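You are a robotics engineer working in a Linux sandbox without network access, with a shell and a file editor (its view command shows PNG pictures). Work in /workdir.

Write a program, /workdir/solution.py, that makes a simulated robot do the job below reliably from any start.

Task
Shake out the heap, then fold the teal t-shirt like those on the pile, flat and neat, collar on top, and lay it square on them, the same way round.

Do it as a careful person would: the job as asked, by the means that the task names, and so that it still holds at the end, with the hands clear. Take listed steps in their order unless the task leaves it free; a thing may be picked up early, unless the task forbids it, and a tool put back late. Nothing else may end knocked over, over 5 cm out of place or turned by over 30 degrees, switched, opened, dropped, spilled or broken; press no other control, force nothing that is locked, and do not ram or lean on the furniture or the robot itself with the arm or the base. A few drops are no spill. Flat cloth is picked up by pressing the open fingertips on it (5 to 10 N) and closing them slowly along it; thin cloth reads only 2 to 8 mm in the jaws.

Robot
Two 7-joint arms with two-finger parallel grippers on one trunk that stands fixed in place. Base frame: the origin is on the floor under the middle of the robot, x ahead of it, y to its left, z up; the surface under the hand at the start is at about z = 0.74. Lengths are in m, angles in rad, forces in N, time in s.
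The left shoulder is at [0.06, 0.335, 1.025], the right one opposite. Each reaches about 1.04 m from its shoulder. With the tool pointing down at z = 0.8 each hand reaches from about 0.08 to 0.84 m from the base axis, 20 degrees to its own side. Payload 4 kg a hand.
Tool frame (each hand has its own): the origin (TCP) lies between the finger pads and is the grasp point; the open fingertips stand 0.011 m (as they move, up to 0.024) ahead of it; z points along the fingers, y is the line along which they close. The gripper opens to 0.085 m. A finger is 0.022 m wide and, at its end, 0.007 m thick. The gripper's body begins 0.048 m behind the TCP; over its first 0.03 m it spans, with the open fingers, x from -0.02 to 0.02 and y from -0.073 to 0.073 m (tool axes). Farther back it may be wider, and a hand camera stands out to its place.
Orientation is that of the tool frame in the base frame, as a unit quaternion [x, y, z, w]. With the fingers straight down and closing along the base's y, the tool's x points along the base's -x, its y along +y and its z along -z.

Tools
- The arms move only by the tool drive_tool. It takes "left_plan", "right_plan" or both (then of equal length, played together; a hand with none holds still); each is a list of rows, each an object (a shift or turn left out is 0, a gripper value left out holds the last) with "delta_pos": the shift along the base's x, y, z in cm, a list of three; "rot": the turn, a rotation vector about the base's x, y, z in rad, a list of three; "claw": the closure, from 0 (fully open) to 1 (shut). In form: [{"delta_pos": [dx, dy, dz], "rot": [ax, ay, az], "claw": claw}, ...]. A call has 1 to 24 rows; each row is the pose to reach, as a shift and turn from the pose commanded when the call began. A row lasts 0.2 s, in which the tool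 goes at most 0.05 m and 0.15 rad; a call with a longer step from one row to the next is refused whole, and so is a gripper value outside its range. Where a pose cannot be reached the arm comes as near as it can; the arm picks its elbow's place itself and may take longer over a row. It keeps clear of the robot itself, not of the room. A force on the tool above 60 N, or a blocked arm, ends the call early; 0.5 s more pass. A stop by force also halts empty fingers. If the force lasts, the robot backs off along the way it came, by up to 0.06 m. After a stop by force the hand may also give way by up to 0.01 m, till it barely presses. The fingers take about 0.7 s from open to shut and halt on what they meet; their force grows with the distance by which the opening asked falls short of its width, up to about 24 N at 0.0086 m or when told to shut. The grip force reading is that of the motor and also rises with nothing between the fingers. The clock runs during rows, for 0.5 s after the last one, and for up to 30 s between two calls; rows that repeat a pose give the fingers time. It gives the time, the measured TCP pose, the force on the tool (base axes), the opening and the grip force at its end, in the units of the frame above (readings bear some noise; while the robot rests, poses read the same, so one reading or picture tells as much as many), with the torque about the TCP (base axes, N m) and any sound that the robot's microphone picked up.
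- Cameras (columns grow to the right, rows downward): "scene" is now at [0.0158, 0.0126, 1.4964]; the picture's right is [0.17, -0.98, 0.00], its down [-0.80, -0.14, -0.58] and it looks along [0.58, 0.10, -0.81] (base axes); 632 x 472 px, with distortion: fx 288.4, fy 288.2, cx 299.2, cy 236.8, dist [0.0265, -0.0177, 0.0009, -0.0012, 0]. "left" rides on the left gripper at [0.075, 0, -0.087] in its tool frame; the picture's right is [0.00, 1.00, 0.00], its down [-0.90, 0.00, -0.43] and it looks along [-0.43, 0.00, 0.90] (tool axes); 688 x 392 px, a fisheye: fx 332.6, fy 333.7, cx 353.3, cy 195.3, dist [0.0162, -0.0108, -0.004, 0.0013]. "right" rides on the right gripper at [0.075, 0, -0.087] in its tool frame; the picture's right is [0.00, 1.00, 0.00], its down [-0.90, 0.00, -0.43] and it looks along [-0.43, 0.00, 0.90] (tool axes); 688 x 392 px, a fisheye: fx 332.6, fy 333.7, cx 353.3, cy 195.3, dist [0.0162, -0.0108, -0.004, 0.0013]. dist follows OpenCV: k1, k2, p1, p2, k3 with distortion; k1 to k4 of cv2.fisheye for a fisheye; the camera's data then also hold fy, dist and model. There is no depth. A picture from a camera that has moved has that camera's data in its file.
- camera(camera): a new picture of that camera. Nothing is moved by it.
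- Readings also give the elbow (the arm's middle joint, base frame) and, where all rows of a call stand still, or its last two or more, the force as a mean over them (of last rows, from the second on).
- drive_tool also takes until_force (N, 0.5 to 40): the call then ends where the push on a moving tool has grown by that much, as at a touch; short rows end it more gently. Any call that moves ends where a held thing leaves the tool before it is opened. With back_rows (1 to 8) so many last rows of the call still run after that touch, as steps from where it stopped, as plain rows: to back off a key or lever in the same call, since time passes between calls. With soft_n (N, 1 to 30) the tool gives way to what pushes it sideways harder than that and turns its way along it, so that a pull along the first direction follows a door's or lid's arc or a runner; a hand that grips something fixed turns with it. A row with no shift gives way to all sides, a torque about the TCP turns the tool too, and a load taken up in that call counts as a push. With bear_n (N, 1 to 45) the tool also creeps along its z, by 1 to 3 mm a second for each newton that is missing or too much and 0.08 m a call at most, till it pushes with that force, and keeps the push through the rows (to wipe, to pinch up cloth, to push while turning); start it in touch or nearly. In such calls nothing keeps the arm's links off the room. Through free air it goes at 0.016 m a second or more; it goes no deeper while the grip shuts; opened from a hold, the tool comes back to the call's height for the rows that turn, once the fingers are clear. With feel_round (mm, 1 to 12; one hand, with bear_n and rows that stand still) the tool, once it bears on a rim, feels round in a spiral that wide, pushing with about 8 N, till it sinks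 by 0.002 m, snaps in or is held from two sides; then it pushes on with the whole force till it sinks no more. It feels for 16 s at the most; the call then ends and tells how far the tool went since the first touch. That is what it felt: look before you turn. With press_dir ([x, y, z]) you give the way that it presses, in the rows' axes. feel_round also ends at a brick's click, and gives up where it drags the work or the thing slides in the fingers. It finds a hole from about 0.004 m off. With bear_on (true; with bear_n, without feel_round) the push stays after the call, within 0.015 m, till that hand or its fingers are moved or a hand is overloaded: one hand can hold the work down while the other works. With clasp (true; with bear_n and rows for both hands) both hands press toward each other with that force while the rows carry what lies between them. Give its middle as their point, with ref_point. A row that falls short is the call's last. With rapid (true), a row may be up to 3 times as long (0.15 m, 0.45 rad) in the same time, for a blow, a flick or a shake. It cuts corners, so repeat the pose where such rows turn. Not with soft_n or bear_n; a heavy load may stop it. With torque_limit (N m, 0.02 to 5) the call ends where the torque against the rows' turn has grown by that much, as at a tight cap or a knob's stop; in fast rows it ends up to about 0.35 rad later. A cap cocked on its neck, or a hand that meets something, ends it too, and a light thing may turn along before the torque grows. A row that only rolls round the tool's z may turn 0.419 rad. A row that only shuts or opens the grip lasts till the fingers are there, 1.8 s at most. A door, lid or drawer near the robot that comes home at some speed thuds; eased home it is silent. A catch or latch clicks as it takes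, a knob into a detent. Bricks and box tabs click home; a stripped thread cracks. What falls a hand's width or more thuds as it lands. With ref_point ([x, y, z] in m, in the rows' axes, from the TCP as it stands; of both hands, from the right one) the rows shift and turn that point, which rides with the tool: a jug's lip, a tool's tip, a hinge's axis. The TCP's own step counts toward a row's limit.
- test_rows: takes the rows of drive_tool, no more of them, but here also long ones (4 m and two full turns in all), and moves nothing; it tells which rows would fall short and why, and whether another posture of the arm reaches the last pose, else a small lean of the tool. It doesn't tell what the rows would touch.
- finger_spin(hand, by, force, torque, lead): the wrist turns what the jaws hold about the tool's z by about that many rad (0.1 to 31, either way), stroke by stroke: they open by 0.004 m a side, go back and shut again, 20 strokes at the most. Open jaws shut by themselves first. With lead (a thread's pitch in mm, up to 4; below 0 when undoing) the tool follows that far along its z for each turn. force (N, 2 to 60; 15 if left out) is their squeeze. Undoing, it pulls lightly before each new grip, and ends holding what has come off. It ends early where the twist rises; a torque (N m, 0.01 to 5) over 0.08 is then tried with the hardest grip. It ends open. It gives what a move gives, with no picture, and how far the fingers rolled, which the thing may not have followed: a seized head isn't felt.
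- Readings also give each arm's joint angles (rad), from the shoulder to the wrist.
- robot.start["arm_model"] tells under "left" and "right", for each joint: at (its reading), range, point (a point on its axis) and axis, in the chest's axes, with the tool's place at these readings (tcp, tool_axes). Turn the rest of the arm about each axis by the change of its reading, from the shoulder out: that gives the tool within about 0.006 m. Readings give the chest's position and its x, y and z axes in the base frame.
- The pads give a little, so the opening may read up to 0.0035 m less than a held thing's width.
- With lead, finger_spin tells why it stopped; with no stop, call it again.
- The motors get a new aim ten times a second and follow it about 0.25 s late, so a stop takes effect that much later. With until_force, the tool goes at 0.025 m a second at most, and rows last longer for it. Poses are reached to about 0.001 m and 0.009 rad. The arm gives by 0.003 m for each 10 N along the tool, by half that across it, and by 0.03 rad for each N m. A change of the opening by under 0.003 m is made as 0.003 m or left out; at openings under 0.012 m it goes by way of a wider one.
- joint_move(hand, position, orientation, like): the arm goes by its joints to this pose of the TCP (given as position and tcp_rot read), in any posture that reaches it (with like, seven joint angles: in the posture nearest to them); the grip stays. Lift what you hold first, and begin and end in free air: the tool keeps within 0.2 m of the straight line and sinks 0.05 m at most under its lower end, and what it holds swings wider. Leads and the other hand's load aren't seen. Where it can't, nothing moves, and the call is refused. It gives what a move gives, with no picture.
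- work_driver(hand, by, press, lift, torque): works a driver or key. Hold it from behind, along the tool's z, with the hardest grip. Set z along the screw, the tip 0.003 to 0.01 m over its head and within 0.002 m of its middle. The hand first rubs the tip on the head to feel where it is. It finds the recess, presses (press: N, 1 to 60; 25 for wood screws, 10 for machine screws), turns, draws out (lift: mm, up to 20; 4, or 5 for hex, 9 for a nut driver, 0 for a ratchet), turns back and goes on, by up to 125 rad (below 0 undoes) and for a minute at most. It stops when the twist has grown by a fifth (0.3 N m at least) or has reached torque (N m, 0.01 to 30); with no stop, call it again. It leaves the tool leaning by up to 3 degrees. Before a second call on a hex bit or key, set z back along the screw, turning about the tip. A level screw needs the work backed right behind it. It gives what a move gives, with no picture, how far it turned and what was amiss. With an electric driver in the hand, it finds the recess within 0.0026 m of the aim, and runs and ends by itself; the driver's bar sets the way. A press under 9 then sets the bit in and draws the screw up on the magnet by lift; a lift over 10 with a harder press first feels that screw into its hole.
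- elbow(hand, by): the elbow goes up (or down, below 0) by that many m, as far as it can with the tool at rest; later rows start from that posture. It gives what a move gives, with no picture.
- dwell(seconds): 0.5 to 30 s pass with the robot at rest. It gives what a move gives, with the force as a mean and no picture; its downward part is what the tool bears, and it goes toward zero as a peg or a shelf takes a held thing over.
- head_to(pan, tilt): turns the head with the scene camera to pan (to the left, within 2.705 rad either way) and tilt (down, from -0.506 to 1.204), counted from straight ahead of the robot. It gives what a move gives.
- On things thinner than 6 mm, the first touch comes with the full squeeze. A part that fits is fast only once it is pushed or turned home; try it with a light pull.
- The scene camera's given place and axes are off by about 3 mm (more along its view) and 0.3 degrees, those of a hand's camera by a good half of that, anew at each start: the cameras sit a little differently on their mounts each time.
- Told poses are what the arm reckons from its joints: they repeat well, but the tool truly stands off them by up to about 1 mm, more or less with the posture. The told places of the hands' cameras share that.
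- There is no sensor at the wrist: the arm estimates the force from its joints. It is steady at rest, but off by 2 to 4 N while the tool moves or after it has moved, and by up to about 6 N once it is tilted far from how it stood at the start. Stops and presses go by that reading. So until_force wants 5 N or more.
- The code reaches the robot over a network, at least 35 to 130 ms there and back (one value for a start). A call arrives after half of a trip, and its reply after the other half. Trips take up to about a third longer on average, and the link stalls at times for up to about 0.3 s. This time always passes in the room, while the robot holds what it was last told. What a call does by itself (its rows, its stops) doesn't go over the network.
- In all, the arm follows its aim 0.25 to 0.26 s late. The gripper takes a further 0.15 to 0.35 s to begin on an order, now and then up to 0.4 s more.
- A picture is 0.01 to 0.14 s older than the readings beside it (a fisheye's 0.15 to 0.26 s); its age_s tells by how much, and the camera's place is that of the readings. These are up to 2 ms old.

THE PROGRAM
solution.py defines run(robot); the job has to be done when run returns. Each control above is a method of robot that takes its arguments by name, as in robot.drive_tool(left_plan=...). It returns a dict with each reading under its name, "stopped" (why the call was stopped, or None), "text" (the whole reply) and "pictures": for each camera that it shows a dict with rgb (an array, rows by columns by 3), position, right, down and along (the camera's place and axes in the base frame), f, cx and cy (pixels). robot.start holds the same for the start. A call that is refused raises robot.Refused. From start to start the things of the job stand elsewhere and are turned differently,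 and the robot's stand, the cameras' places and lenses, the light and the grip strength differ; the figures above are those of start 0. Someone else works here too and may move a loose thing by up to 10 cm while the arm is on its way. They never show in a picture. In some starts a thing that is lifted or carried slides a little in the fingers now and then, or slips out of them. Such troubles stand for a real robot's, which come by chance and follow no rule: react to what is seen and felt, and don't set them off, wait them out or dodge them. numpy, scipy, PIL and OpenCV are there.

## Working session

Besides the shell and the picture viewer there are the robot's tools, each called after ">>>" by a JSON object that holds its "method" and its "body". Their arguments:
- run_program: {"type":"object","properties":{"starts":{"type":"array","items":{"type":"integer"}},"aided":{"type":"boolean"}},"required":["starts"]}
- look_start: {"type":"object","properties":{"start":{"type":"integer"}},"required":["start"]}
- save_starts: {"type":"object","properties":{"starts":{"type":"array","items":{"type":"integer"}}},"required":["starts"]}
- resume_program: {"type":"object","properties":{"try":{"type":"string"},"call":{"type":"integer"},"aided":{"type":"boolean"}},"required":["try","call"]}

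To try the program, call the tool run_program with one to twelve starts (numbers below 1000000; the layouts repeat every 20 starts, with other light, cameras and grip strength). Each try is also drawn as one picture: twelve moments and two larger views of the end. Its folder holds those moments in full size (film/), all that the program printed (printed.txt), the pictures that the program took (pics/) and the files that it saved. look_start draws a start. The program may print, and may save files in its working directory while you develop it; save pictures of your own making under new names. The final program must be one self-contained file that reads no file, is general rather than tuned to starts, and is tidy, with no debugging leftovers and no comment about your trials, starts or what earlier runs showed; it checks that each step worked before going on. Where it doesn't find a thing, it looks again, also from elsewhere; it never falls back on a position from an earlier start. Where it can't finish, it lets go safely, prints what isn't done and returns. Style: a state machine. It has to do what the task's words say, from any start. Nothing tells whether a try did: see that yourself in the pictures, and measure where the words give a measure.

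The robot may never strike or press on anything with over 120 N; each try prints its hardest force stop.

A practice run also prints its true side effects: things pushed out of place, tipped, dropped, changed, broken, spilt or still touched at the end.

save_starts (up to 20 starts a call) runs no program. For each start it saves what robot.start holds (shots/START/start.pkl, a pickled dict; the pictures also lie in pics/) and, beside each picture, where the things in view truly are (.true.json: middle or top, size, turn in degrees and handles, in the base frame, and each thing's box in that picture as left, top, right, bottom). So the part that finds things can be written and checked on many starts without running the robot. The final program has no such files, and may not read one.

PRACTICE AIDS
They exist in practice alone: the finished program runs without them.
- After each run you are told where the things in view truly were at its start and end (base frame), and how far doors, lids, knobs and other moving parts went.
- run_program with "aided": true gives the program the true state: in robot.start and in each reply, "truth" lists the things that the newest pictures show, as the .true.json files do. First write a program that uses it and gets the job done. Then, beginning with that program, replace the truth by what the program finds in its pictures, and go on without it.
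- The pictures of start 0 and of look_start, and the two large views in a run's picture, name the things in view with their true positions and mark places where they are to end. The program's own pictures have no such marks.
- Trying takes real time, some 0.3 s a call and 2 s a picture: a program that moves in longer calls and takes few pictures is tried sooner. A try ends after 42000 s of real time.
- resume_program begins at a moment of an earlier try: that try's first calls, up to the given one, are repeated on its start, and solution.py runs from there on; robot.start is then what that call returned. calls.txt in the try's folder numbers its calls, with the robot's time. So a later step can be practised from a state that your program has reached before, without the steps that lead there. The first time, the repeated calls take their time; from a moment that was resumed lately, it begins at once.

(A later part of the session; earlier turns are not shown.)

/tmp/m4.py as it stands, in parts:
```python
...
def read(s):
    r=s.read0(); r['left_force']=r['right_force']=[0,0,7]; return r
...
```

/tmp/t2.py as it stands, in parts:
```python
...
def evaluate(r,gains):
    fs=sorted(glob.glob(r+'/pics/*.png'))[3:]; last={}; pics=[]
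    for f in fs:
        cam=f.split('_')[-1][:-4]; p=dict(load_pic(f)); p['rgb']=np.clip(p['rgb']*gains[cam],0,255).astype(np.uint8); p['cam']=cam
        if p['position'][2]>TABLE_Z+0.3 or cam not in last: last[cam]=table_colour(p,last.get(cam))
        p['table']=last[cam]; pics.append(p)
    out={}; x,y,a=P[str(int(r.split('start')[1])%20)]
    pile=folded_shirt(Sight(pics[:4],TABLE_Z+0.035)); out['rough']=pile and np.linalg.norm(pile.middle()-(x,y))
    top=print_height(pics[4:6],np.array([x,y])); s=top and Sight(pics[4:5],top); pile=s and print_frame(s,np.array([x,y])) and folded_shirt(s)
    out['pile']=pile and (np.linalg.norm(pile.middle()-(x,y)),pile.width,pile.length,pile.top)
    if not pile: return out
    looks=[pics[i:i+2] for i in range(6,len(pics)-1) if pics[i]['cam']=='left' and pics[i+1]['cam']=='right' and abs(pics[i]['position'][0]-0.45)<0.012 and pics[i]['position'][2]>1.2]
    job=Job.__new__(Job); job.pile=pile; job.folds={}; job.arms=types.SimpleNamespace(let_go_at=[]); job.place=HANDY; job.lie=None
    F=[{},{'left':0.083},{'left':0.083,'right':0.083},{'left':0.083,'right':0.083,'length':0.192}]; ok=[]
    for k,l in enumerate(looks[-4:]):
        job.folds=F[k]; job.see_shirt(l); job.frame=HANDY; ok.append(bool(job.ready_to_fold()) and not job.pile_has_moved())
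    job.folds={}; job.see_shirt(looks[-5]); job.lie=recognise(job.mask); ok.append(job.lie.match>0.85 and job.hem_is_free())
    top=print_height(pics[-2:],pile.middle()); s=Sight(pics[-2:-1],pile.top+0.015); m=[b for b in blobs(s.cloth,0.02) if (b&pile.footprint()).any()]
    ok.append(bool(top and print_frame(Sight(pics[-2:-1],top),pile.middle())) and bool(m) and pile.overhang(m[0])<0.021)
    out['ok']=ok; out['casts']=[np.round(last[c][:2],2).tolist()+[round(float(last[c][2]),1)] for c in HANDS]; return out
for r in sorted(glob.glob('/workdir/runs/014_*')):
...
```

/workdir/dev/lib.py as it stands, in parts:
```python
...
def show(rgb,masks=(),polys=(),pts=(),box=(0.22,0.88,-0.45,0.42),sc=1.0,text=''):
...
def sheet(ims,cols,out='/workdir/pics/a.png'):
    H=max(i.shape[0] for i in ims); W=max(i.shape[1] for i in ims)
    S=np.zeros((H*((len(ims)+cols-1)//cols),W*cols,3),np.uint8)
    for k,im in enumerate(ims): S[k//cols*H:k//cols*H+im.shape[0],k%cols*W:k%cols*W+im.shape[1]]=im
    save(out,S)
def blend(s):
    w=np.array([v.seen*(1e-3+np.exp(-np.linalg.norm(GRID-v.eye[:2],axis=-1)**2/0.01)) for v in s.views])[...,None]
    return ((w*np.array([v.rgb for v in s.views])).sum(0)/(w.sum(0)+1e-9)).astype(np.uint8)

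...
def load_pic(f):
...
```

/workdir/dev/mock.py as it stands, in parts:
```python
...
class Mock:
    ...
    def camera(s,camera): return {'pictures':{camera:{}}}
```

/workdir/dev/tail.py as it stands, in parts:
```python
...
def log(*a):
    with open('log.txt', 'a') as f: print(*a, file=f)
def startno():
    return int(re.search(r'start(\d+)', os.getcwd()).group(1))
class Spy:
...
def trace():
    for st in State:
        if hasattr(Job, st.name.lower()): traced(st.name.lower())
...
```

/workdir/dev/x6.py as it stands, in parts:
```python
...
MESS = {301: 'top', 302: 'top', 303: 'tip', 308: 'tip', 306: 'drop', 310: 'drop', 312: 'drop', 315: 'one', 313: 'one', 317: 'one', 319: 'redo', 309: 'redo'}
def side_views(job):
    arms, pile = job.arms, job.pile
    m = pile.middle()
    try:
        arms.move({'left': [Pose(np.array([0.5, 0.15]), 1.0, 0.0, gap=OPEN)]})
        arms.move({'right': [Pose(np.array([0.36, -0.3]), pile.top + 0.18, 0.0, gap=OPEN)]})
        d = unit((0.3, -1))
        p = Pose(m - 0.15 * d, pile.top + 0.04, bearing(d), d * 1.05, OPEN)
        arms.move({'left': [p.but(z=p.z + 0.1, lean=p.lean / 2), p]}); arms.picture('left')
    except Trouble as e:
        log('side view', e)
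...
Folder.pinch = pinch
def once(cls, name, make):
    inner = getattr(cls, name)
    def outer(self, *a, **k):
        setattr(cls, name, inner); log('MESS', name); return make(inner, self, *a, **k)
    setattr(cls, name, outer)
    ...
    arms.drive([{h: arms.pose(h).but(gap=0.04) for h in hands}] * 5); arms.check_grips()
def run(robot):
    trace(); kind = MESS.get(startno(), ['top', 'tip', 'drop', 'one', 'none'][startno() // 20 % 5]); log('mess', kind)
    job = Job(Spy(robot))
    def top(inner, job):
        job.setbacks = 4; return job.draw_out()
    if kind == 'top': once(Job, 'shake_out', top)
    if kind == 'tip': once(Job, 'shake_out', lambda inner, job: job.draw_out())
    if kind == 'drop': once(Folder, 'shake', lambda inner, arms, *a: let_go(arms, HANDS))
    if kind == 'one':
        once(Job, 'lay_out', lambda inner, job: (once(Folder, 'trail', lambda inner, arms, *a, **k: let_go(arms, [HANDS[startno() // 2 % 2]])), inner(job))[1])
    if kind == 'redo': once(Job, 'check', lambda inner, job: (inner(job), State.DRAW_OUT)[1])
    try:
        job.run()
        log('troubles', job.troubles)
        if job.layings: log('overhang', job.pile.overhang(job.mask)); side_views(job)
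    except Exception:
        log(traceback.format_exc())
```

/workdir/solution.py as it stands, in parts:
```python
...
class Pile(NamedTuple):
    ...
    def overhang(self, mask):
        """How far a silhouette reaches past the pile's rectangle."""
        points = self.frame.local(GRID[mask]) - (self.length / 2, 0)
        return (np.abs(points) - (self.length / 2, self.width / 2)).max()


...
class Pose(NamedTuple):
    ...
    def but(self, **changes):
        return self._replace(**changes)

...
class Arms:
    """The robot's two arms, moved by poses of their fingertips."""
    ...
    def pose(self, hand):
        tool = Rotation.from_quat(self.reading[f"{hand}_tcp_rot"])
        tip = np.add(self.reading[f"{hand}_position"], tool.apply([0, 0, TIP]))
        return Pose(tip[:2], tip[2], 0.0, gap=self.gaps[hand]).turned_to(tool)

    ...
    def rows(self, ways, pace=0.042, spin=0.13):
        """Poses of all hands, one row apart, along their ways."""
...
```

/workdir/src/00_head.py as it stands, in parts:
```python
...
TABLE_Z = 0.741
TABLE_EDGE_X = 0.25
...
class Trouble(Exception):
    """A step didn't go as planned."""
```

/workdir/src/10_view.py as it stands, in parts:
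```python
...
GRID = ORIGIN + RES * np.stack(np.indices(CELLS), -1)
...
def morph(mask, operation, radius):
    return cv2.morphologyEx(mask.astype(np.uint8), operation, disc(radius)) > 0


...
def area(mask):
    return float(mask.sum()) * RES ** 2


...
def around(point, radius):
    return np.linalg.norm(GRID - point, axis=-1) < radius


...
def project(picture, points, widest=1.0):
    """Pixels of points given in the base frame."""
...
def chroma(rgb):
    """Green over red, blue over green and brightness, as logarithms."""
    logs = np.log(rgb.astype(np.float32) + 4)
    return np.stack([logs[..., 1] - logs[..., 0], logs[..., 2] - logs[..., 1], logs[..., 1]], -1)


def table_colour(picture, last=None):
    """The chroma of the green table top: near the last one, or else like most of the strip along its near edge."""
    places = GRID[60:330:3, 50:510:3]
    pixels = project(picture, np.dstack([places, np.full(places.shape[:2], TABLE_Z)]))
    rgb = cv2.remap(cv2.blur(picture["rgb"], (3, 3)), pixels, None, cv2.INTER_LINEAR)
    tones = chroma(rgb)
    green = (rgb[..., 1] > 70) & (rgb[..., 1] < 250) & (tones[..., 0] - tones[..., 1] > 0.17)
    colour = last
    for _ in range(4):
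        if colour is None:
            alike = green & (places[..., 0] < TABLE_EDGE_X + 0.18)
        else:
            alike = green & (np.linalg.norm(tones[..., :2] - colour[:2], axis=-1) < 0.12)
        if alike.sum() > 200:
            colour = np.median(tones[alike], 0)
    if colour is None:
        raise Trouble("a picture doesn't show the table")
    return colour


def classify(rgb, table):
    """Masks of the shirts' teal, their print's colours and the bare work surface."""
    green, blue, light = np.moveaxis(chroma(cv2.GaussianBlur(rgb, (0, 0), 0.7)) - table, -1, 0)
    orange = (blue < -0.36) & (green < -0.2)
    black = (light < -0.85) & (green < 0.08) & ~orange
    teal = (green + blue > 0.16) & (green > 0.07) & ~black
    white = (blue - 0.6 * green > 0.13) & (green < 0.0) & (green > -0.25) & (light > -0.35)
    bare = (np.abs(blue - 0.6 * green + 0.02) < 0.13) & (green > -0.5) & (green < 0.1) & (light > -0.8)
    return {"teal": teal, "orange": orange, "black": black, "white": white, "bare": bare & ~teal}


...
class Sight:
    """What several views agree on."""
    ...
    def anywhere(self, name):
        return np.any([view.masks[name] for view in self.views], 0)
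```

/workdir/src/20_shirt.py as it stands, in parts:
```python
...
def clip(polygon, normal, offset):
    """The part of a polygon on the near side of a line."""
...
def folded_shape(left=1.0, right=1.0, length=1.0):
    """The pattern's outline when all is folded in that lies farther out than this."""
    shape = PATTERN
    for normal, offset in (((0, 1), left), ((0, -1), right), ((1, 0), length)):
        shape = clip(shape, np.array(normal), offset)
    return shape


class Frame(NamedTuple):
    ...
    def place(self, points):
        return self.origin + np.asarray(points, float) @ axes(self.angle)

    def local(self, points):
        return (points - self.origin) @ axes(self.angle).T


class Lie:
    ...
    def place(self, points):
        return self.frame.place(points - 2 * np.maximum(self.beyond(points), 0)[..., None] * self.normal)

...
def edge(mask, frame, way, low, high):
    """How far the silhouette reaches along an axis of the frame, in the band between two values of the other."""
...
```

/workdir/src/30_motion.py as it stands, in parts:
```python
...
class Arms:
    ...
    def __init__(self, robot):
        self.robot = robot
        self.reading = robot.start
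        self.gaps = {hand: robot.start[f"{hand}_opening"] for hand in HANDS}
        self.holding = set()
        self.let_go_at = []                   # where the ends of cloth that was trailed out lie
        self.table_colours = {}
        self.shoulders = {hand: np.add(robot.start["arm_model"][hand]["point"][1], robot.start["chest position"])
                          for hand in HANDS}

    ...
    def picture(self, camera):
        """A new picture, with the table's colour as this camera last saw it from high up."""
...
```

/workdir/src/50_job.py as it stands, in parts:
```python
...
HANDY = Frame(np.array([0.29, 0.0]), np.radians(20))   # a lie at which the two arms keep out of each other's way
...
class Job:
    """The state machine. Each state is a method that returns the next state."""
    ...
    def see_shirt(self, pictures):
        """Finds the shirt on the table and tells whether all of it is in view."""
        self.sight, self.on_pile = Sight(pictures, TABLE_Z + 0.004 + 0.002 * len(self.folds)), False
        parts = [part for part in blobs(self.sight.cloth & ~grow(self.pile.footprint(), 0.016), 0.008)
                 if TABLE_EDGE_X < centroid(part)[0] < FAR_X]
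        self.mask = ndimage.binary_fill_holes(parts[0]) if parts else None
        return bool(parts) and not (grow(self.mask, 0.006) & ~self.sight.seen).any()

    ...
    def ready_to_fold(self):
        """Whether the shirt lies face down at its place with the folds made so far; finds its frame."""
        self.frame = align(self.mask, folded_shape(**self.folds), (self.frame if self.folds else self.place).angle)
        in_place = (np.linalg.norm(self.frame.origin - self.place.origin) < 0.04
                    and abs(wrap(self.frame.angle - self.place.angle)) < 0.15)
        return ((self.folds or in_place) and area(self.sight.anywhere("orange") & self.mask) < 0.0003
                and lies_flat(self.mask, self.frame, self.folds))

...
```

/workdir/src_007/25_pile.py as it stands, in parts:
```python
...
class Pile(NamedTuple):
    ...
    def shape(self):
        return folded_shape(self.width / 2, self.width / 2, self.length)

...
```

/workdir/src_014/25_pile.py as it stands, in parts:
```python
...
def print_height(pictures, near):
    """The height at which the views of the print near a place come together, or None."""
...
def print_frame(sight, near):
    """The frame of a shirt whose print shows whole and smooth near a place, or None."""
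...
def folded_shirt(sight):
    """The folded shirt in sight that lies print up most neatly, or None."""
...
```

```bash
cd /workdir && python - <<'EOF'
import re
s=open('src/10_view.py').read()
a=s.index('def table_colour'); b=s.index('def classify')
s=s[:a]+'''def table_colour(picture, last=None):
    """The chroma of the table top: near the last one, or else like most of the strip along its near edge."""
    places = GRID[60:330:3, 50:510:3]
    pixels = project(picture, np.dstack([places, np.full(places.shape[:2], TABLE_Z)]))
    rgb = cv2.remap(cv2.blur(picture["rgb"], (3, 3)), pixels, None, cv2.INTER_LINEAR)
    tones, lit = chroma(rgb), (rgb[..., 1] > 40) & (rgb[..., 1] < 250)
    strip = lit & (places[..., 0] < TABLE_EDGE_X + 0.18)
    if last is None and strip.sum() < 200:
        raise Trouble("a picture doesn't show the table")
    colour = np.median(tones[strip], 0) if last is None else last
    for _ in range(4):
        alike = lit & (np.linalg.norm(tones[..., :2] - colour[:2], axis=-1) < 0.12)
        if alike.sum() > 200:
            colour = np.median(tones[alike], 0)
    return colour


'''+s[b:]
open('src/10_view.py','w').write(s)
s=open('src/30_motion.py').read()
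s=s.replace('''        self.table_colours = {}
''','''        self.table_colours = {"scene": table_colour(robot.start["pictures"]["scene"])}
''')
open('src/30_motion.py','w').write(s)
EOF
python - <<'EOF'
import pickle
d=pickle.load(open('/workdir/shots/1000/start.pkl','rb'))
print(d['pictures'].keys(), {k:(v if k!='rgb' else v.shape) for k,v in d['pictures']['scene'].items()})
EOF
time python /tmp/t1.py; for s in 1 2; do python /tmp/t2.py $s; done
```

```text
dict_keys(['scene', 'right', 'left']) {'position': array([0.0163, 0.0115, 1.4968]), 'right': array([ 0.1575, -0.9875,  0.    ]), 'down': array([-0.7985, -0.1273, -0.5884]), 'along': array([ 0.5811,  0.0926, -0.8086]), 'f': 319.9, 'cx': 299.2, 'cy': 236.8, 'fy': 319.7, 'dist': array([ 0.0265, -0.0177,  0.0009, -0.0012,  0.    ]), 'model': 'radial', 'age_s': 0.052, 'rgb': (472, 632, 3)}
022_start315/pics/014_right.png old [-0.093 -0.269  5.05 ] new [ 0.242 -0.089  5.03 ] drift 0.006
022_start315/pics/022_right.png old [-0.093 -0.27   4.997] new [ 0.244 -0.09   4.977] drift 0.007
022_start315/pics/030_right.png old [-0.094 -0.27   4.997] new [ 0.243 -0.09   4.984] drift 0.006
022_start315/pics/045_right.png old [-0.093 -0.27   5.069] new [ 0.242 -0.089  5.05 ] drift 0.006
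022_start315/pics/053_right.png old [ 0.036 -0.17   5.13 ] new [ 0.24  -0.089  5.112] drift 0.005
022_start315/pics/072_right.png old [-0.094 -0.269  5.056] new [ 0.241 -0.09   5.037] drift 0.006
022_start315/pics/080_right.png old [-0.092 -0.269  5.011] new [ 0.243 -0.09   4.997] drift 0.006
022_start315/pics/088_right.png old [-0.094 -0.269  5.063] new [ 0.241 -0.089  5.043] drift 0.005
022_start315/pics/104_right.png old [-0.093 -0.269  5.017] new [ 0.243 -0.091  4.997] drift 0.008
022_start315/pics/112_right.png old [-0.093 -0.27   4.977] new [ 0.245 -0.091  4.963] drift 0.008
022_start315/pics/120_right.png old [ 0.022 -0.181  5.1  ] new [ 0.241 -0.09   5.069] drift 0.006
1453 11 0.028553551
80 0.0011515617
200 OK  [0.003 0.164 0.184 0.781] [1, 1, 1, 1, 1, 1] [[0.10000000149011612, -0.27000001072883606, 5.1], [0.07999999821186066, -0.12999999523162842, 5.0]]
204 OK  [0.004 0.169 0.187 0.78 ] [1, 1, 1, 1, 1, 1] [[0.15000000596046448, -0.23000000417232513, 4.9], [0.20000000298023224, -0.25, 4.6]]
205 OK  [0.003 0.167 0.187 0.777] [1, 1, 1, 1, 1, 1] [[-0.029999999329447746, -0.20999999344348907, 4.8], [0.17000000178813934, -0.17000000178813934, 4.7]]
208 OK  [0.003 0.168 0.188 0.775] [1, 1, 1, 1, 1, 1] [[0.2199999988079071, -0.25, 4.9], [0.07999999821186066, -0.18000000715255737, 5.0]]
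209 BAD [0.002 0.161 0.185 0.787] [1, 1, 0, 1, 1, 1] [[0.1899999976158142, -0.15000000596046448, 5.0], [0.1899999976158142, -0.23999999463558197, 4.8]]
212 OK  [0.002 0.165 0.186 0.781] [1, 1, 1, 1, 1, 1] [[0.17000000178813934, -0.17000000178813934, 5.0], [0.029999999329447746, -0.23999999463558197, 5.0]]
213 OK  [0.002 0.165 0.186 0.782] [1, 1, 1, 1, 1, 1] [[0.07999999821186066, -0.09000000357627869, 4.6], [0.10000000149011612, -0.05000000074505806, 5.0]]
214 OK  [0.002 0.164 0.188 0.783] [1, 1, 1, 1, 1, 1] [[-0.009999999776482582, -0.09000000357627869, 4.8], [0.10999999940395355, -0.17000000178813934, 5.0]]
216 BAD 0 [] {'left': array([0.955, 1.05 , 1.02 ]), 'right': array([1.052, 1.014, 1.107]), 'scene': array([0.93 , 0.863, 0.872])}
218 OK  [0.004 0.169 0.19  0.773] [1, 1, 1, 1, 1, 1] [[-0.03999999910593033, -0.27000001072883606, 4.9], [0.10999999940395355, -0.1899999976158142, 4.9]]
200 OK  [0.003 0.164 0.184 0.781] [1, 1, 1, 1, 1, 1] [[0.1599999964237213, -0.10999999940395355, 4.8], [0.009999999776482582, -0.2800000011920929, 4.9]]
204 OK  [0.005 0.169 0.188 0.78 ] [1, 1, 1, 1, 1, 1] [[0.11999999731779099, -0.20000000298023224, 4.9], [0.009999999776482582, -0.20999999344348907, 4.6]]
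205 OK  [0.003 0.167 0.188 0.778] [1, 1, 1, 1, 1, 1] [[0.11999999731779099, -0.23000000417232513, 4.9], [0.18000000715255737, -0.25, 5.0]]
208 OK  [0.003 0.168 0.188 0.775] [1, 1, 1, 1, 1, 1] [[0.10999999940395355, -0.15000000596046448, 5.0], [0.019999999552965164, -0.12999999523162842, 5.0]]
209 BAD [0.    0.161 0.184 0.787] [1, 1, 0, 1, 1, 1] [[0.20000000298023224, -0.15000000596046448, 4.9], [0.019999999552965164, -0.1899999976158142, 5.1]]
212 OK  [0.002 0.164 0.186 0.781] [1, 1, 1, 1, 1, 1] [[0.1899999976158142, -0.18000000715255737, 4.8], [0.2199999988079071, -0.27000001072883606, 5.0]]
213 OK  [0.003 0.165 0.187 0.781] [1, 1, 1, 1, 1, 1] [[0.10999999940395355, -0.07999999821186066, 4.8], [0.029999999329447746, -0.07999999821186066, 4.9]]
214 OK  [0.002 0.164 0.187 0.783] [1, 1, 1, 1, 1, 1] [[0.18000000715255737, -0.2800000011920929, 5.0], [0.17000000178813934, -0.10000000149011612, 5.1]]
216 OK  [0.001 0.169 0.188 0.783] [1, 1, 1, 1, 1, 1] [[0.14000000059604645, -0.2199999988079071, 5.0], [0.1599999964237213, -0.10999999940395355, 5.0]]
218 OK  [0.005 0.17  0.191 0.774] [1, 1, 1, 1, 1, 1] [[0.05999999865889549, -0.3100000023841858, 5.0], [0.05999999865889549, -0.14000000059604645, 5.1]]
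real	0m27.160s
user	0m26.581s
sys	0m0.557s
```

```bash
cd /workdir && cat > /tmp/t4.py <<'EOF'
import json,types
exec(open('/workdir/dev/lib.py').read())
P=json.load(open('/workdir/dev/piles.json'))
def pics_of(r,gains):
    fs=sorted(glob.glob(r+'/pics/*.png'))[3:]; last={}; pics=[]
    for f in fs:
        cam=f.split('_')[-1][:-4]; p=dict(load_pic(f)); p['rgb']=np.clip(p['rgb']*gains.get(cam,1),0,255).astype(np.uint8); p['cam']=cam
        if p['position'][2]>TABLE_Z+0.3 or cam not in last: last[cam]=table_colour(p,last.get(cam))
        p['table']=last[cam]; pics.append(p)
    return pics
ims=[]
r='/workdir/runs/014_start216'; x,y,a=P['16']
for g in ({},{'left': np.array([0.955, 1.05 , 1.02 ]), 'right': np.array([1.052, 1.014, 1.107])}):
    pics=pics_of(r,g); near=np.array([x,y])
    top=print_height(pics[4:6],near); print('top',top,[p['table'] for p in pics[4:6]])
    for p in pics[4:6]:
        s=Sight([p],0.783); v=s.views[0]
        print([area(morph(s.anywhere(n)&s.cloth&around(near,0.2),cv2.MORPH_OPEN,0.002)) for n in ('orange','white')], print_frame(s,near), folded_shirt(s))
        ims.append(show(v.rgb,[v.cloth,v.masks['white'],v.masks['orange']],box=(x-0.16,x+0.16,y-0.16,y+0.16)))
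r='/workdir/runs/014_start209'
pics=pics_of(r,{}); x,y,a=P['9']; near=np.array([x,y])
top=print_height(pics[4:6],near); pile=folded_shirt(Sight(pics[4:5],top)); print(pile)
looks=[pics[i:i+2] for i in range(6,len(pics)-1) if pics[i]['cam']=='left' and pics[i+1]['cam']=='right' and abs(pics[i]['position'][0]-0.45)<0.012 and pics[i]['position'][2]>1.2]
job=Job.__new__(Job); job.pile=pile; job.folds={}; job.arms=types.SimpleNamespace(let_go_at=[]); job.place=HANDY; job.lie=None
h=pile.width/2-0.001
F=[{},{'left':h},{'left':h,'right':h},{'left':h,'right':h,'length':0.192}]
for k,l in enumerate(looks[-4:]):
    job.folds=F[k]; job.see_shirt(l); job.frame=HANDY; ok=job.ready_to_fold(); L=job.frame.local(GRID[job.mask])
    print(k,ok,job.frame.match,L.min(0),L.max(0),area(job.sight.anywhere('orange')&job.mask))
    ims.append(show(blend(job.sight),[job.mask],[job.frame.place(folded_shape(**job.folds))],box=(0.22,0.78,-0.2,0.36),sc=0.6))
sheet(ims,4)
EOF
python /tmp/t4.py
```

```text
top 0.7828351158896125 [array([ 0.149, -0.136,  5.03 ], dtype=float32), array([ 0.147, -0.139,  5.106], dtype=float32)]
[0.002476, 0.003] Frame(origin=array([ 0.723, -0.231]), angle=-2.602295984545986, match=0.0) Pile(frame=Frame(origin=array([ 0.725, -0.234]), angle=np.float64(-2.636169548149644), match=np.float64(0.9516509433962264)), width=0.16812338022325637, length=0.188049350088861, top=0.783)
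[0.002304, 0.002972] Frame(origin=array([ 0.724, -0.23 ]), angle=-2.6041188326371008, match=0.0) Pile(frame=Frame(origin=array([ 0.721, -0.218]), angle=np.float64(-2.5955220774427303), match=np.float64(0.9104929771412834)), width=0.18189415516670943, length=0.18571887697541398, top=0.783)
top 0.7889805832472976 [array([ 0.114, -0.052,  5.043], dtype=float32), array([ 0.241, -0.169,  5.153], dtype=float32)]
[0.002476, 0.0018] None Pile(frame=Frame(origin=array([ 0.722, -0.233]), angle=np.float64(-2.6108780086203978), match=np.float64(0.946267789718269)), width=0.1688342217763913, length=0.1859035766672548, top=0.783)
[0.0022919999999999998, 0.003008] Frame(origin=array([ 0.725, -0.231]), angle=-2.606160816015603, match=0.0) Pile(frame=Frame(origin=array([ 0.721, -0.216]), angle=np.float64(-2.576480231285708), match=np.float64(0.9080396475770925)), width=0.18242424639733829, length=0.18710391406213475, top=0.783)
Pile(frame=Frame(origin=array([ 0.77, -0.27]), angle=np.float64(2.841320369211486), match=np.float64(0.8984951313071703)), width=0.1614830060137546, length=0.18529118200390274, top=np.float64(0.786867787901206))
0 True 0.9363281835908205 [-0.006 -0.225] [0.384 0.222] 0.0
1 True 0.9185883296571085 [-0.006 -0.218] [0.385 0.08 ] 0.0
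2 True 0.8953265516733009 [-0.007 -0.079] [0.389 0.079] 0.0
3 True 0.9161910483628717 [ 0.001 -0.08 ] [0.191 0.079] 0.0
```

View /workdir/pics/a.png

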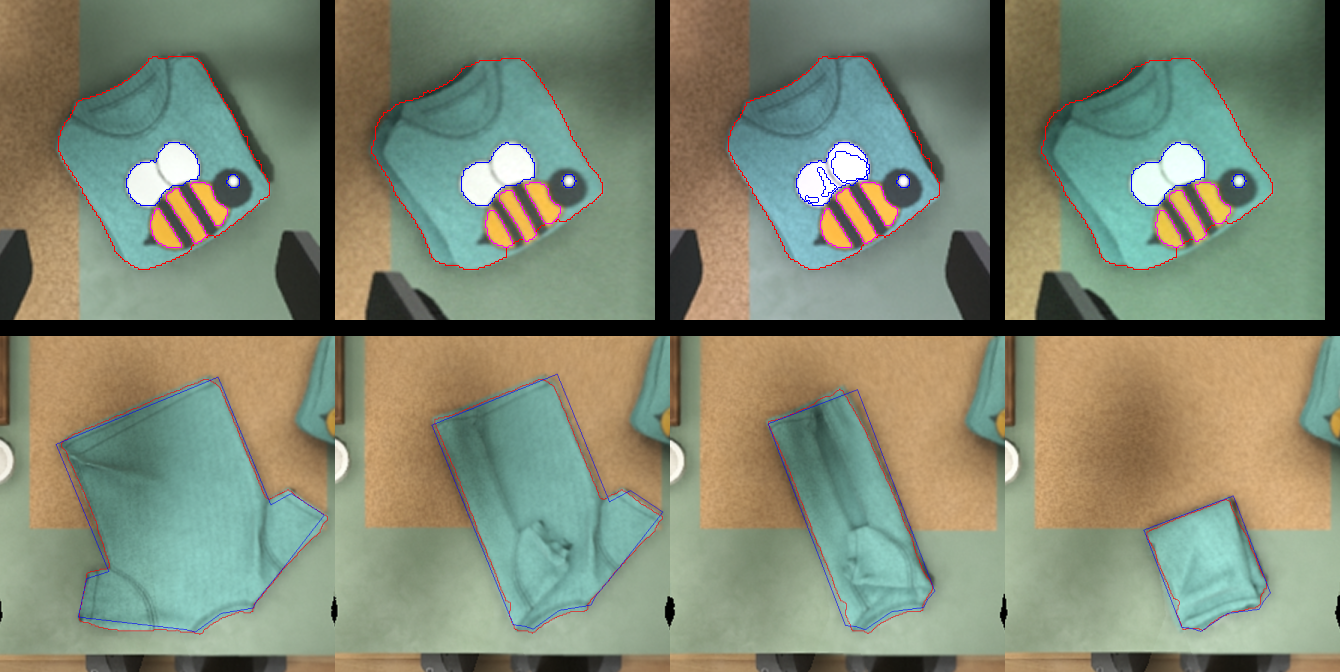

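```bash
cd /workdir && python - <<'EOF'
s=open('src/10_view.py').read()
s=s.replace('''    white = (blue - 0.6 * green > 0.13) & (green < 0.0) & (green > -0.25) & (light > -0.35)
''','''    white = (blue - 0.6 * green > 0.13) & (green < 0.0) & (green > -0.25) & (light > -0.35) | (rgb.min(-1) > 240)
''')
open('src/10_view.py','w').write(s)
s=open('/tmp/t2.py').read()
s=s.replace("F=[{},{'left':0.083},{'left':0.083,'right':0.083},{'left':0.083,'right':0.083,'length':0.192}]","h=pile.width/2-0.002; F=[{},{'left':h},{'left':h,'right':h},{'left':h,'right':h,'length':0.192}]").replace("np.round(last[c][:2],2).tolist()","np.round(last[c][:2].astype(float),2).tolist()")
open('/tmp/t2.py','w').write(s)
EOF
(python /tmp/t2.py 1 > /tmp/o1 & python /tmp/t2.py 3 > /tmp/o3; wait; python /tmp/t2.py 4 > /tmp/o4 & python /tmp/t2.py 5 > /tmp/o5; wait); cat /tmp/o1 /tmp/o3 /tmp/o4 /tmp/o5 | cut -c1-150
grep -l "left the tool" runs/*/log.txt runs/*/calls.txt 2>/dev/null; grep -h "TROUBLE" runs/0[01]*/log.txt | sort | uniq -c | sort -rn
```

```text
200 OK  [0.003 0.164 0.184 0.781] [1, 1, 1, 1, 1, 1] [[0.1, -0.27, 5.1], [0.08, -0.13, 5.0]]
204 OK  [0.004 0.169 0.187 0.78 ] [1, 1, 1, 1, 1, 1] [[0.15, -0.23, 4.9], [0.2, -0.25, 4.6]]
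205 OK  [0.003 0.167 0.187 0.777] [1, 1, 1, 1, 1, 1] [[-0.03, -0.21, 4.8], [0.17, -0.17, 4.7]]
208 OK  [0.003 0.168 0.188 0.775] [1, 1, 1, 1, 1, 1] [[0.22, -0.25, 4.9], [0.08, -0.18, 5.0]]
209 OK  [0.002 0.161 0.185 0.787] [1, 1, 1, 1, 1, 1] [[0.19, -0.15, 5.0], [0.19, -0.24, 4.8]]
212 OK  [0.002 0.165 0.186 0.781] [1, 1, 1, 1, 1, 1] [[0.17, -0.17, 5.0], [0.03, -0.24, 5.0]]
213 OK  [0.003 0.165 0.188 0.781] [1, 1, 1, 1, 1, 1] [[0.08, -0.09, 4.6], [0.1, -0.05, 5.0]]
214 OK  [0.002 0.164 0.188 0.783] [1, 1, 1, 1, 1, 1] [[-0.01, -0.09, 4.8], [0.11, -0.17, 5.0]]
216 OK  [0.001 0.168 0.188 0.783] [1, 1, 1, 1, 1, 1] [[0.24, -0.17, 5.2], [0.11, -0.05, 5.1]]
218 OK  [0.004 0.169 0.19  0.773] [1, 1, 1, 1, 1, 1] [[-0.04, -0.27, 4.9], [0.11, -0.19, 4.9]]
200 OK  [0.004 0.163 0.185 0.781] [1, 1, 1, 1, 1, 1] [[0.2, -0.12, 4.9], [0.13, -0.21, 4.9]]
204 OK  [0.004 0.169 0.187 0.78 ] [1, 1, 1, 1, 1, 1] [[0.12, -0.13, 5.0], [0.17, -0.14, 4.6]]
205 OK  [0.002 0.16  0.183 0.791] [1, 1, 1, 1, 1, 1] [[-0.02, -0.23, 4.9], [0.2, -0.21, 4.7]]
208 OK  [0.003 0.169 0.189 0.775] [1, 1, 1, 1, 1, 1] [[0.16, -0.19, 4.9], [0.03, -0.16, 5.2]]
209 OK  [0.002 0.161 0.185 0.787] [1, 1, 1, 1, 1, 1] [[0.03, -0.2, 4.8], [0.07, -0.08, 4.9]]
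212 OK  [0.002 0.164 0.185 0.781] [1, 1, 1, 1, 1, 1] [[0.19, -0.14, 5.0], [0.01, -0.1, 4.9]]
213 OK  [0.002 0.165 0.186 0.782] [1, 1, 1, 1, 1, 1] [[0.1, -0.21, 4.8], [0.24, -0.19, 5.0]]
214 OK  [0.002 0.164 0.188 0.783] [1, 1, 1, 1, 1, 1] [[-0.04, -0.23, 4.9], [0.03, -0.17, 5.1]]
216 OK  [0.001 0.169 0.188 0.783] [1, 1, 1, 1, 1, 1] [[0.14, -0.14, 5.0], [0.15, -0.07, 5.0]]
218 OK  [0.005 0.169 0.189 0.774] [1, 1, 1, 1, 1, 1] [[0.1, -0.12, 5.1], [0.09, -0.24, 4.8]]
200 OK  [0.003 0.164 0.184 0.781] [1, 1, 1, 1, 1, 1] [[0.0, -0.07, 4.8], [0.01, -0.14, 4.9]]
204 OK  [0.005 0.168 0.188 0.78 ] [1, 1, 1, 1, 1, 1] [[0.12, -0.07, 4.8], [0.01, -0.26, 4.7]]
205 OK  [0.002 0.168 0.189 0.778] [1, 1, 1, 1, 1, 1] [[0.08, -0.22, 5.0], [0.13, -0.17, 4.9]]
208 OK  [0.003 0.168 0.188 0.775] [1, 1, 1, 1, 1, 1] [[0.11, -0.24, 4.9], [0.07, -0.28, 5.0]]
209 OK  [0.001 0.16  0.184 0.787] [1, 1, 1, 1, 1, 1] [[0.02, -0.14, 4.8], [0.02, -0.09, 4.9]]
212 OK  [0.002 0.165 0.186 0.781] [1, 1, 1, 1, 1, 1] [[0.12, -0.11, 4.9], [0.16, -0.27, 5.0]]
213 OK  [0.002 0.165 0.188 0.781] [1, 1, 1, 1, 1, 1] [[0.1, -0.17, 4.8], [0.24, -0.12, 4.9]]
214 OK  [0.002 0.163 0.187 0.784] [1, 1, 1, 1, 1, 1] [[0.11, -0.15, 4.9], [0.18, -0.31, 5.1]]
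216 OK  [0.001 0.169 0.188 0.783] [1, 1, 1, 1, 1, 1] [[0.15, -0.04, 5.1], [0.24, -0.09, 5.0]]
218 OK  [0.005 0.169 0.19  0.774] [1, 1, 1, 1, 1, 1] [[0.15, -0.26, 5.1], [-0.04, -0.16, 5.0]]
200 OK  [0.004 0.163 0.187 0.781] [1, 1, 1, 1, 1, 1] [[0.03, -0.18, 4.8], [0.14, -0.23, 4.9]]
204 OK  [0.005 0.168 0.187 0.78 ] [1, 1, 1, 1, 1, 1] [[0.12, -0.09, 5.0], [0.14, -0.15, 4.5]]
205 OK  [0.003 0.167 0.187 0.778] [1, 1, 1, 1, 1, 1] [[0.03, -0.28, 5.0], [0.01, -0.13, 4.7]]
208 OK  [0.003 0.169 0.188 0.776] [1, 1, 1, 1, 1, 1] [[0.04, -0.32, 5.1], [0.13, -0.27, 5.0]]
209 OK  [0.001 0.161 0.183 0.787] [1, 1, 1, 1, 1, 1] [[0.22, -0.29, 5.1], [0.15, -0.19, 5.1]]
212 OK  [0.002 0.164 0.185 0.781] [1, 1, 1, 1, 1, 1] [[0.08, -0.27, 5.0], [0.2, -0.15, 5.0]]
213 OK  [0.002 0.165 0.187 0.781] [1, 1, 1, 1, 1, 1] [[0.2, -0.08, 5.0], [0.03, -0.05, 4.7]]
214 OK  [0.002 0.164 0.187 0.783] [1, 1, 1, 1, 1, 1] [[0.07, -0.21, 4.8], [0.2, -0.18, 5.3]]
216 OK  [0.001 0.169 0.187 0.783] [1, 1, 1, 1, 1, 1] [[0.07, -0.16, 4.9], [0.06, -0.21, 5.1]]
218 OK  [0.005 0.168 0.19  0.774] [1, 1, 1, 1, 1, 1] [[-0.01, -0.23, 4.9], [0.17, -0.28, 5.1]]
runs/005_start1/log.txt
runs/008_start7/log.txt
     12 TROUBLE in lay_out a hand didn't get to its place (it fell short)
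      7 TROUBLE in stack the shirt has been moved
      2 TROUBLE in stack the cloth isn't in the fingers
      1 TROUBLE in lay_out the cloth isn't in the fingers
      1 TROUBLE in lay_out a hand didn't get to its place (stopped in row 12 (left hand): the arm was blocked (hand on the other arm); the commanded pose is now the measured one)
      1 TROUBLE in fold_side the shirt has been moved
```

```bash
cd /workdir && grep -B2 -A3 "left the tool" runs/005_start1/log.txt runs/008_start7/log.txt | cut -c1-260 | head -30
python - <<'EOF'
s=open('/workdir/dev/x6.py').read()
head=s[s.index('def side_views'):s.index('def once')]
open('/workdir/dev/x7.py','w').write('''MOST_STEPS = 60
# state, n-th time in that state, n-th drive call that begins with cloth held, share of its rows, hands
SLIPS = {401: ('lay_out', 'trail', 0.1, ['left']), 402: ('lay_out', 'trail', 0.5, ['right']),
         403: ('fold_side', 'fold_over', 0.4, ['left']), 406: ('fold_side', 'fold_over', 0.6, ['right']),
         410: ('fold_hem', 'fold_over', 0.5, ['left']), 415: ('stack', 1, 0.9, ['right']),
         417: ('stack', 3, 0.5, ['left']), 419: ('stack', 4, 0.4, ['right']),
         413: ('shake_out', 'shake_out', 0.7, ['left']), 408: ('stack', 2, 0.4, ['left', 'right'])}
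'''+head+'''
def run(robot):
    trace(); state, where, share, hands = SLIPS[startno()]; log('slip', SLIPS[startno()])
    job = Job(Spy(robot)); inner = Arms.drive; count = [0]
    def drive(self, rows, **options):
        names = [f.name for f in traceback.extract_stack()]
        if state in names and len(self.holding) == 2 and 'pinch' not in names and not options:
            count[0] += 1
            right = names[-2] == 'move' and (count[0] == where if isinstance(where, int) else names[-3] == where)
            if right and state == 'lay_out': right = abs(self.pose('left').xy[1] - self.pose('right').xy[1]) > 0.2 and self.pose('left').xy[0] < 0.3
            if right:
                Arms.drive = inner; log('MESS slip')
                inner(self, rows[:max(1, int(share * len(rows)))])
                inner(self, [{h: self.pose(h).but(gap=0.04) for h in hands}] * 6)
                self.robot.camera(camera='scene')
                inner(self, [{h: self.pose(h).but(gap=0.0) for h in hands}] * 5)
                return 'the held thing left the tool'
        return inner(self, rows, **options)
    Arms.drive = drive
    try:
        job.run()
        log('troubles', job.troubles)
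        if job.layings: log('overhang', job.pile.overhang(job.mask))
    except Exception:
        log(traceback.format_exc())
''')
EOF
cat src/*.py dev/tail.py dev/x7.py > solution.py && python -c "import solution"
```

```text
runs/005_start1/log.txt-above t=77.2 l p[0.692 0.215 0.773] F[ 1.1  1.6 -0.2] o0.0403 g0 ey0.25 r p[0.425 0.272 0.773] F[ 0.2 -1.1 -0.9] o0.0400 g0 ey0.06 real 346 
runs/005_start1/log.txt-touch t=78.4 l p[0.693 0.216 0.765] F[-0.2  0.1  3.3] o0.0403 g0 ey0.25 r p[0.425 0.272 0.765] F[-0.1 -0.7  2. ] o0.0400 g1 ey0.06 real 354 
runs/005_start1/log.txt:pinch t=81.3 l p[0.693 0.214 0.767] F[0.1 1.3 2.1] o0.0147 g2 ey0.25 r p[0.426 0.271 0.767] F[ 0.4 -0.2 -1. ] o0.0067 g1 ey0.06 real 379 stopped in row 4 (left hand): the held thing left the tool; the commanded pose is now the 
runs/005_start1/log.txt:   !! stopped in row 4 (left hand): the held thing left the tool; the commanded pose is now the measured one
runs/005_start1/log.txt-    truth [[0.703, 0.216, 0.742], [0.708, -0.049, 0.744], [0.434, -0.135, 0.745], [0.417, 0.272, 0.747]] neck [0.353, 0.073, 0.746] top 0.765 open 0.93
runs/005_start1/log.txt-    truth [[0.703, 0.215, 0.742], [0.708, -0.048, 0.744], [0.434, -0.135, 0.745], [0.417, 0.272, 0.747]] neck [0.353, 0.073, 0.746] top 0.765 open 0.93
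runs/005_start1/log.txt-    truth [[0.703, 0.215, 0.742], [0.708, -0.048, 0.744], [0.434, -0.135, 0.745], [0.417, 0.272, 0.747]] neck [0.353, 0.073, 0.746] top 0.765 open 0.93
--
runs/008_start7/log.txt-    truth own [[0.604, 0.277, 0.749], [0.358, 0.272, 0.769], [0.265, 0.076, 0.741], [0.319, 0.233, 0.762]] neck [0.281, 0.08, 0.778] top 0.79 open 0.48 centre [0.376, 0.166, 0.749] corners [[0.25, 0.06, 0.752], [0.291, -0.008, 0.762], [
runs/008_start7/log.txt-#234 pinch/drive t=620.9 L p[0.578 0.271 0.764] F[-2.  1. -1.] o0.0297 g0 ey0.31 j7 -0.4 R p[ 0.62  -0.32   1.065] F[-1.  1. -0.] o0.0300 g0 ey-0.33 j7 -0.0 real 4511
runs/008_start7/log.txt:   !! stopped stopped in row 1 (left hand): the held thing left the tool; the commanded pose is now the measured one
runs/008_start7/log.txt-    truth own [[0.6, 0.284, 0.748], [0.358, 0.272, 0.769], [0.265, 0.076, 0.741], [0.319, 0.233, 0.762]] neck [0.281, 0.08, 0.778] top 0.79 open 0.48 centre [0.376, 0.166, 0.749] corners [[0.25, 0.06, 0.752], [0.291, -0.008, 0.762], [0.
runs/008_start7/log.txt-#235 pinch/drive t=622.1 L p[0.577 0.272 0.764] F[ 0.  3. -0.] o0.0045 g24 ey0.31 j7 -0.4 R p[ 0.62  -0.32   1.065] F[-1.  1. -0.] o0.0300 g0 ey-0.33 j7 -0.0 real 4521
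runs/008_start7/log.txt-    truth own [[0.599, 0.277, 0.757], [0.358, 0.271, 0.768], [0.265, 0.076, 0.741], [0.319, 0.233, 0.762]] neck [0.281, 0.08, 0.778] top 0.79 open 0.47 centre [0.377, 0.166, 0.749] corners [[0.25, 0.06, 0.752], [0.291, -0.008, 0.762], [
```

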